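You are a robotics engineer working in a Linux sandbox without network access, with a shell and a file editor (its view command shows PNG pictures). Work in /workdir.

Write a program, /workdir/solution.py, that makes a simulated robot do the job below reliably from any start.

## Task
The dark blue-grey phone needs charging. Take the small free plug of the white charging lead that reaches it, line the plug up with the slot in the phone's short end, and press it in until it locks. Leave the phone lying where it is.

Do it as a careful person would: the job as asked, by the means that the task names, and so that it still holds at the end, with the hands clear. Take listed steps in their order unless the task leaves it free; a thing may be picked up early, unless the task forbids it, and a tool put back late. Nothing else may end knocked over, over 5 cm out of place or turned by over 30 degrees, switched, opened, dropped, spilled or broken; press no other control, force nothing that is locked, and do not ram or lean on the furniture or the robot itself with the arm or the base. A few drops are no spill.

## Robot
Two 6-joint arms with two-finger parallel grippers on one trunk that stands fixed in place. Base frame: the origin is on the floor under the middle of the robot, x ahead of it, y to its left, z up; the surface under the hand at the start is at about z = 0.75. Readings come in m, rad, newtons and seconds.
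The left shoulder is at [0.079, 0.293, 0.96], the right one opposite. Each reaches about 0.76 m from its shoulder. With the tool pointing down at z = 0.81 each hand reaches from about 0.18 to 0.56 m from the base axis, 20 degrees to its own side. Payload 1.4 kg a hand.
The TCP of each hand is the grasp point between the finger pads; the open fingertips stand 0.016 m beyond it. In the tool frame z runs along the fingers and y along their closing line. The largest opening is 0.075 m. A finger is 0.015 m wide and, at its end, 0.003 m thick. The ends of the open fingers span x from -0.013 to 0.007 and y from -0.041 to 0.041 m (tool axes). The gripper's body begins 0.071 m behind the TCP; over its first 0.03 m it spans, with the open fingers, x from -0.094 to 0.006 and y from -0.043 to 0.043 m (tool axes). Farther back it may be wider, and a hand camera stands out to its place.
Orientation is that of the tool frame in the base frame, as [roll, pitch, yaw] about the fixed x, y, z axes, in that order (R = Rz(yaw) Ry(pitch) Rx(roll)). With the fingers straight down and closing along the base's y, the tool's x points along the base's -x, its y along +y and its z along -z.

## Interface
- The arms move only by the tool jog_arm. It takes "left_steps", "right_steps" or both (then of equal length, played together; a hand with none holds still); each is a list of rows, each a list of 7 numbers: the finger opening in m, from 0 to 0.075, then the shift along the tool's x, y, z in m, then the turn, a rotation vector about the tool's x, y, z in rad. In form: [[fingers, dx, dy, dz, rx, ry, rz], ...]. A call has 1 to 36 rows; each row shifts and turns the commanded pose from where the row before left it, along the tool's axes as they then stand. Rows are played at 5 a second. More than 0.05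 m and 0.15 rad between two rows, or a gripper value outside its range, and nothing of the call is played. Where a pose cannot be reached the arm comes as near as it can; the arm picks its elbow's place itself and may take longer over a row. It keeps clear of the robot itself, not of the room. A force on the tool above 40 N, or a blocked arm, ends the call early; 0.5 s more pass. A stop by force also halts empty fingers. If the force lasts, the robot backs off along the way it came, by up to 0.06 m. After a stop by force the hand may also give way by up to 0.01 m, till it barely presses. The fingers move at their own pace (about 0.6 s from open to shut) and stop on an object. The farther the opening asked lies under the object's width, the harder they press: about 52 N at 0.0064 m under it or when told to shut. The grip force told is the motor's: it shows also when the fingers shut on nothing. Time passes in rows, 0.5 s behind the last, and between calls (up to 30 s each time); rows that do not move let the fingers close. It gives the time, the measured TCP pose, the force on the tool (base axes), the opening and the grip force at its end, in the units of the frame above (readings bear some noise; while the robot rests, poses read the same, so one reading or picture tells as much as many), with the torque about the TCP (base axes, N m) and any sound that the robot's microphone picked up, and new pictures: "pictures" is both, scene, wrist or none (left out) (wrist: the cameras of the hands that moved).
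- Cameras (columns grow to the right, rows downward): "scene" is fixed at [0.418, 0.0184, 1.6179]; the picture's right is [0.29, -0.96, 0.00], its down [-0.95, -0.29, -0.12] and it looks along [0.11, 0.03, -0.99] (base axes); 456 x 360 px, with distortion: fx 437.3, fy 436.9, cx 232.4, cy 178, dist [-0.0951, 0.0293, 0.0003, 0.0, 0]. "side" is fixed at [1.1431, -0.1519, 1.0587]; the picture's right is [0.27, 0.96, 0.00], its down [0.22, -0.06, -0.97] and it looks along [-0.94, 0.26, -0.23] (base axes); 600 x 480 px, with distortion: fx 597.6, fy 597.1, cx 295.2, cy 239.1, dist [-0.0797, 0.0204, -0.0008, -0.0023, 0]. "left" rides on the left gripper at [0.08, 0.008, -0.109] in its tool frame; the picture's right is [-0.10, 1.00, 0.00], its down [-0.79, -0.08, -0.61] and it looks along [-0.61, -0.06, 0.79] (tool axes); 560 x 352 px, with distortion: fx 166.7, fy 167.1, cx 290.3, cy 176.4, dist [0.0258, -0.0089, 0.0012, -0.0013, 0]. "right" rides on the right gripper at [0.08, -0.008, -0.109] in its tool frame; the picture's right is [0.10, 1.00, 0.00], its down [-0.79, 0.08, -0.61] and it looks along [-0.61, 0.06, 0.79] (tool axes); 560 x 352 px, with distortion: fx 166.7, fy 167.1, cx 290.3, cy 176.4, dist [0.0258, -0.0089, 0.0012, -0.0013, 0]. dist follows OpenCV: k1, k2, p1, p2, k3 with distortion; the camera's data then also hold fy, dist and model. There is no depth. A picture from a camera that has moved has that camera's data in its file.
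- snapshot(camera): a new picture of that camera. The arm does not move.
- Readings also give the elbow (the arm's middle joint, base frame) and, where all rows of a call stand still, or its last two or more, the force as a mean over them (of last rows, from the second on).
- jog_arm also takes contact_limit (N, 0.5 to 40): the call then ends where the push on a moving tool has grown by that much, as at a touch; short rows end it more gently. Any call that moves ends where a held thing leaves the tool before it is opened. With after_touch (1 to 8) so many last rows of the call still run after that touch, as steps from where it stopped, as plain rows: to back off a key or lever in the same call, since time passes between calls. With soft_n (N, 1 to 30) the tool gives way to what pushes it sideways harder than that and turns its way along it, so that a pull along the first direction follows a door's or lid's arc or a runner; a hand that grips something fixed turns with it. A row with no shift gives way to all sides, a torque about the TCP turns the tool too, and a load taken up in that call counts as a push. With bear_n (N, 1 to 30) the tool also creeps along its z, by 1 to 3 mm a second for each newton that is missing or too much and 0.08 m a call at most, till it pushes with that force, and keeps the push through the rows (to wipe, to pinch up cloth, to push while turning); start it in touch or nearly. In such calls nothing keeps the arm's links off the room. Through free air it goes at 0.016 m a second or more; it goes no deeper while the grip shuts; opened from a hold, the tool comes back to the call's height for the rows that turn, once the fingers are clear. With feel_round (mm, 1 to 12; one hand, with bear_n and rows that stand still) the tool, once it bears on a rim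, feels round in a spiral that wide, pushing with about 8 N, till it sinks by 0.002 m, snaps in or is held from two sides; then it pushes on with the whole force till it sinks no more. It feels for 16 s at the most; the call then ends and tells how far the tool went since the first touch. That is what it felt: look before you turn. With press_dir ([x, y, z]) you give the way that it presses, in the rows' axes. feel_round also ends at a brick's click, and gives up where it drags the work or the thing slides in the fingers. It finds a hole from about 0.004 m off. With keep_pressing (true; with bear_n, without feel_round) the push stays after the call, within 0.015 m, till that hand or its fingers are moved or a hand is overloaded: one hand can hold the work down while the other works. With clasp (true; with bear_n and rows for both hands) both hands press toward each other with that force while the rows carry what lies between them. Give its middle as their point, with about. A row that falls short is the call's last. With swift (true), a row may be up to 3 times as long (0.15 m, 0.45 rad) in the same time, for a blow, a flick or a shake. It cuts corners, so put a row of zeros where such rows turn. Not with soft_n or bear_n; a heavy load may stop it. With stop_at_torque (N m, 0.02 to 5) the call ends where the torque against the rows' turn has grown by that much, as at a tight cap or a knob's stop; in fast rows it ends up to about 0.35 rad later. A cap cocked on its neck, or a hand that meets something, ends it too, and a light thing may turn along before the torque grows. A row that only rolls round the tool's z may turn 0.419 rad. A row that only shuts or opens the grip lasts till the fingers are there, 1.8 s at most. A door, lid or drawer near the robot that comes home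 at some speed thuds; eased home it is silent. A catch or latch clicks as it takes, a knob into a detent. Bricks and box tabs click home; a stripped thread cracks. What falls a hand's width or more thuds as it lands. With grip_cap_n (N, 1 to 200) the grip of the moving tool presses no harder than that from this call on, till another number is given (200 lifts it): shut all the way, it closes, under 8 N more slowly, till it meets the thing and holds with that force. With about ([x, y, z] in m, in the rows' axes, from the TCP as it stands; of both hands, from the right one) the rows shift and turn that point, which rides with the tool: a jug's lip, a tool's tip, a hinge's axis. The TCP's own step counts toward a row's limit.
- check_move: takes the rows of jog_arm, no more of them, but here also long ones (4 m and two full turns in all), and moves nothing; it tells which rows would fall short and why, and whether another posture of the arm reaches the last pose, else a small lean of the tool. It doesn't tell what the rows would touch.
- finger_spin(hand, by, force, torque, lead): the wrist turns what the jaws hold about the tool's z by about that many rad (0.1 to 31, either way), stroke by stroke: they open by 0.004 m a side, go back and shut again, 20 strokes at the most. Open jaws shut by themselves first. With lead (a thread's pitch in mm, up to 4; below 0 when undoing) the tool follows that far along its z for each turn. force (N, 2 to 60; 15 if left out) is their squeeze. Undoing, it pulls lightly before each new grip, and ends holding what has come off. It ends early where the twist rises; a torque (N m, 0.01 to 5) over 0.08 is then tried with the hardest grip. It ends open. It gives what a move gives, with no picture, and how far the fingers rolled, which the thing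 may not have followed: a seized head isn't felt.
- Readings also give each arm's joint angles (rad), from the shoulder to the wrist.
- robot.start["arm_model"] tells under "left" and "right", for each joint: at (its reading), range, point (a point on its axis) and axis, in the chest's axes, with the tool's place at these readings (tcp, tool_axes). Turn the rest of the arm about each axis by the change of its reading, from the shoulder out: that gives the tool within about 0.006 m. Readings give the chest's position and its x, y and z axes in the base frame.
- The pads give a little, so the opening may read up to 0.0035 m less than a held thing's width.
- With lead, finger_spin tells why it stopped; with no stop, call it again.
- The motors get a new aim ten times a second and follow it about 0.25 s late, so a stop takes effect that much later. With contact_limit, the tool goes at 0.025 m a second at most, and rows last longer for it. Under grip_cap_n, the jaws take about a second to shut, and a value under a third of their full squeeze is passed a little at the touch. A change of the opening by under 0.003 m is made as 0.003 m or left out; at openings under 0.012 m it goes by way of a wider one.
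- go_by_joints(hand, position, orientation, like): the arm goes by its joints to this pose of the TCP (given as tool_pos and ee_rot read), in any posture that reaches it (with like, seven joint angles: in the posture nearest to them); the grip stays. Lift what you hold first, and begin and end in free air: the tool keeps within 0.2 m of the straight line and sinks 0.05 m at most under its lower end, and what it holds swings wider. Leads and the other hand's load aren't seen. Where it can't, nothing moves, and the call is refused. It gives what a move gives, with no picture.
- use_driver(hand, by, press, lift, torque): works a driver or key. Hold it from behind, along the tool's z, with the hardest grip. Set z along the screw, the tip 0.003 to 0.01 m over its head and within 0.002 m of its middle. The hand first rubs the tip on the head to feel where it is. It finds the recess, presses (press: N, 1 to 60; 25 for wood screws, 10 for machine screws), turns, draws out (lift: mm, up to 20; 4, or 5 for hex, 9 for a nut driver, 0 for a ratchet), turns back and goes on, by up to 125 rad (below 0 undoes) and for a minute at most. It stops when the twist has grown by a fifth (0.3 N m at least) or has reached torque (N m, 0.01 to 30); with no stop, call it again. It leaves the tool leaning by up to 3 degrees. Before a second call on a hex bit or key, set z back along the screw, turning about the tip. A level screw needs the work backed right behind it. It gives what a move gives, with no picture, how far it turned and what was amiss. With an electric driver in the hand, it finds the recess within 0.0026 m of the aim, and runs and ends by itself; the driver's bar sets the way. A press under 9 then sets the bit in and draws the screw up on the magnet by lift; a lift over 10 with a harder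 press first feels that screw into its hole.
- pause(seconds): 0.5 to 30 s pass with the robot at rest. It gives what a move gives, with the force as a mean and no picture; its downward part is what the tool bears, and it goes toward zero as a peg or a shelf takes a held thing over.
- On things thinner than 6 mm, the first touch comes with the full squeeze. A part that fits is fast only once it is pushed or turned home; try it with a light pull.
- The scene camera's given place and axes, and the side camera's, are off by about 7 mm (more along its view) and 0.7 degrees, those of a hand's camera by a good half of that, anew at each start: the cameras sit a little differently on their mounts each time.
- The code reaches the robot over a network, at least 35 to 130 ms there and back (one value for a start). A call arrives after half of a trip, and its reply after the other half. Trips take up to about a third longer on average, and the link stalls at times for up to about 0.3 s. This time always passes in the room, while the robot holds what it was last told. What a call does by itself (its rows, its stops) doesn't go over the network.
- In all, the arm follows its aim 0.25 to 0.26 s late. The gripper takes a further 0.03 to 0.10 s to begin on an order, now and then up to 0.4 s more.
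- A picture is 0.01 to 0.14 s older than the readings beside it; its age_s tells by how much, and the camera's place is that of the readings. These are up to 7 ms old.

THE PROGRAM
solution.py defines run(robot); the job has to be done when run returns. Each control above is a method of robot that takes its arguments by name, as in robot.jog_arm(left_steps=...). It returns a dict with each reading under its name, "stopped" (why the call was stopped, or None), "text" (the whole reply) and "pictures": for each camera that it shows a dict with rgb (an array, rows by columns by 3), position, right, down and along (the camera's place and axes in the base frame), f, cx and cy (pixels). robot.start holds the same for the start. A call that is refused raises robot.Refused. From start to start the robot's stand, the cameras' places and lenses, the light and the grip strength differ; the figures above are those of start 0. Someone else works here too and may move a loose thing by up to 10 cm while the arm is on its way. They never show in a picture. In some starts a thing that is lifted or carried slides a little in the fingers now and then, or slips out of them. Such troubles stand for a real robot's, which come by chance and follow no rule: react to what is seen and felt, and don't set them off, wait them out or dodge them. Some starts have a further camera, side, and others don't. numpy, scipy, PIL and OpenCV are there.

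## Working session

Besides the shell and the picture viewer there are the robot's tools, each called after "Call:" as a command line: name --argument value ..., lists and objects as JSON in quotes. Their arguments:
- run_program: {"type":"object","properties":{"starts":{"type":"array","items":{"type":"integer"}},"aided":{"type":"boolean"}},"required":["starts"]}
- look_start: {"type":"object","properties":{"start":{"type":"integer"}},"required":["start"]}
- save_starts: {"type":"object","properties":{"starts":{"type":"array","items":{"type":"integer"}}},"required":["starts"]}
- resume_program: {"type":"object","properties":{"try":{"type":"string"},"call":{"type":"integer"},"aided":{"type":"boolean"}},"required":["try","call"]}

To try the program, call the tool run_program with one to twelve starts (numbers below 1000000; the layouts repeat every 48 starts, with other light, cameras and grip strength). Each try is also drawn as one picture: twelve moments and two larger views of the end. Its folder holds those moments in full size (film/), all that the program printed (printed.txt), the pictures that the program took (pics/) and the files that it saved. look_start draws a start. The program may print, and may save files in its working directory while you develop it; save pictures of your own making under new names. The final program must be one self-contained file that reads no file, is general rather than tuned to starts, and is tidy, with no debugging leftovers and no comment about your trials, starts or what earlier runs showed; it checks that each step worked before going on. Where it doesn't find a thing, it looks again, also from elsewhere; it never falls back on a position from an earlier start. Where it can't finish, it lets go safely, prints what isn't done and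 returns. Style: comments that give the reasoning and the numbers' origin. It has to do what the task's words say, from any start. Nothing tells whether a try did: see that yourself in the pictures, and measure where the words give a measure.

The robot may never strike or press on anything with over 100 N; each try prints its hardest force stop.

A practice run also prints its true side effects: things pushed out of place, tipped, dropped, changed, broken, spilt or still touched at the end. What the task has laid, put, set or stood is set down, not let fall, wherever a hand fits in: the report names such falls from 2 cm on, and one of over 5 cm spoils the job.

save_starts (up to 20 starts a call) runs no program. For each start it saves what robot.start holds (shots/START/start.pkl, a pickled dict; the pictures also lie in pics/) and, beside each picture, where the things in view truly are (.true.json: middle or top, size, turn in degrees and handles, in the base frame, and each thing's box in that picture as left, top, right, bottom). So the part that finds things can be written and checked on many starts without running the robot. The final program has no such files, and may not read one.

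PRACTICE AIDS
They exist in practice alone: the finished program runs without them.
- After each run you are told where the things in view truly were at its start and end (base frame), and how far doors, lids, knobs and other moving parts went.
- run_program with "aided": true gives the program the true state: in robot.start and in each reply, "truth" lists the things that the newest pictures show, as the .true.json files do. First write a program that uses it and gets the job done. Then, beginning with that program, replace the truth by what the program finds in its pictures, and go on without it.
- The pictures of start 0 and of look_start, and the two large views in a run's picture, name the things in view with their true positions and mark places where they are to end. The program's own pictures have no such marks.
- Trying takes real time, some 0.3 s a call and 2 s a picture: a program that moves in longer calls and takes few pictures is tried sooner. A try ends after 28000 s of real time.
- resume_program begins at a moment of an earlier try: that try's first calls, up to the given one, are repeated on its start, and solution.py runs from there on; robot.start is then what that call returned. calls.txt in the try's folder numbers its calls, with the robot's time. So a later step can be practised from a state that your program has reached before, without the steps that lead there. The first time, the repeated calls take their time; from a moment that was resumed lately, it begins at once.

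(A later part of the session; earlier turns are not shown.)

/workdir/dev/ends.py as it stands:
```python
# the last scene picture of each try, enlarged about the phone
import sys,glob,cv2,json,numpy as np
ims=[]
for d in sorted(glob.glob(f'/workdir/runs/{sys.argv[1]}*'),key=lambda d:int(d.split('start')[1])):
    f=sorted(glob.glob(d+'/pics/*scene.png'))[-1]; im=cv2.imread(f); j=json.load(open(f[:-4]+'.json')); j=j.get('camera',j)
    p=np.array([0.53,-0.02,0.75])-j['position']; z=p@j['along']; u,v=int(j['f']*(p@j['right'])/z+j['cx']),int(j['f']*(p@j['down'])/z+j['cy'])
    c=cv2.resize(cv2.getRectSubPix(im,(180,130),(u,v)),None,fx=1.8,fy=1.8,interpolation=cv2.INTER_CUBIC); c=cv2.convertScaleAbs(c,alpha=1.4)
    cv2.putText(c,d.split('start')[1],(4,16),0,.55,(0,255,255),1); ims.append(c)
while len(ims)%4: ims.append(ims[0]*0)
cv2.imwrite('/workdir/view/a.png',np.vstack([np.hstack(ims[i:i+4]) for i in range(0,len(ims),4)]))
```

```bash
cd /workdir; python3 dev/ends.py 071; cmp solution.py dev/final_c.py && echo final; grep -nE 'open\(|pickle|truth|import ' solution.py; grep -niE '#.*(trial|start [0-9]|run [0-9]|earlier run|debug)' solution.py; cat runs/07[01]_*/printed.txt | sort | uniq -c
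```

```text
final
12:import cv2
13:import numpy as np
14:from numpy.linalg import inv, norm
15:from scipy.spatial.transform import Rotation
     24 Plugged in.
```

View /workdir/view/a.png

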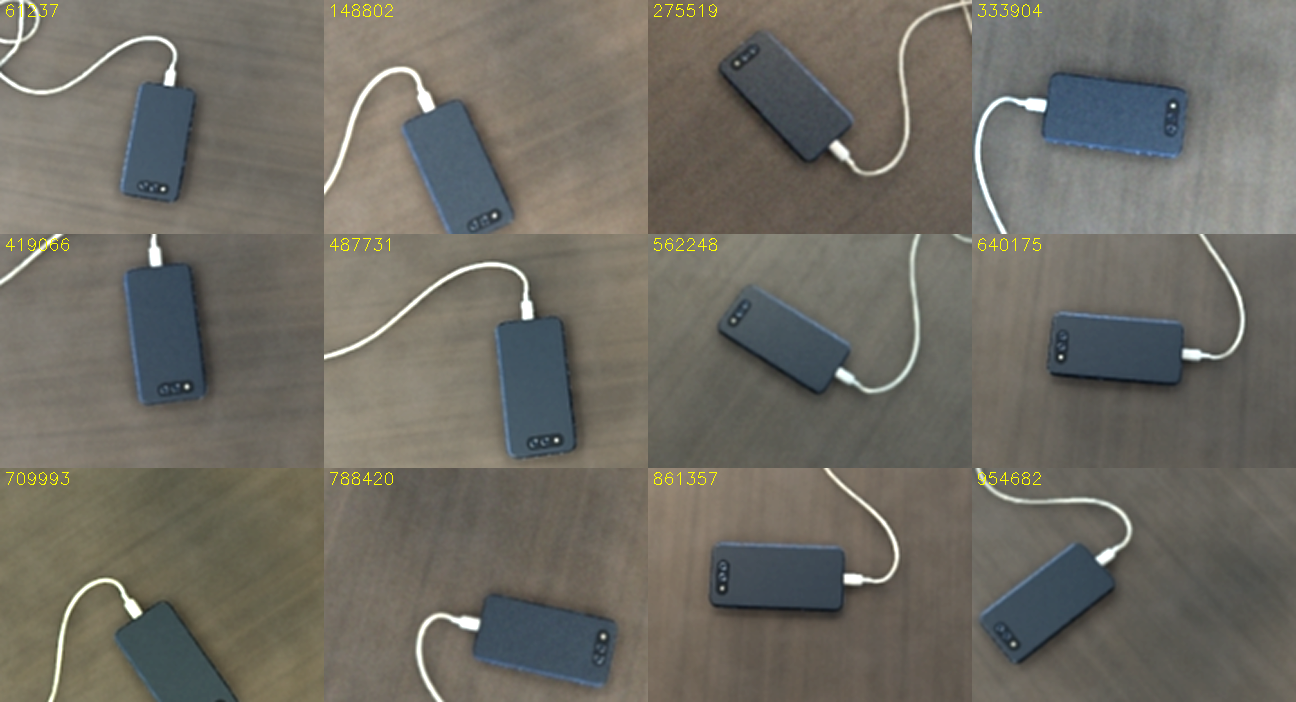

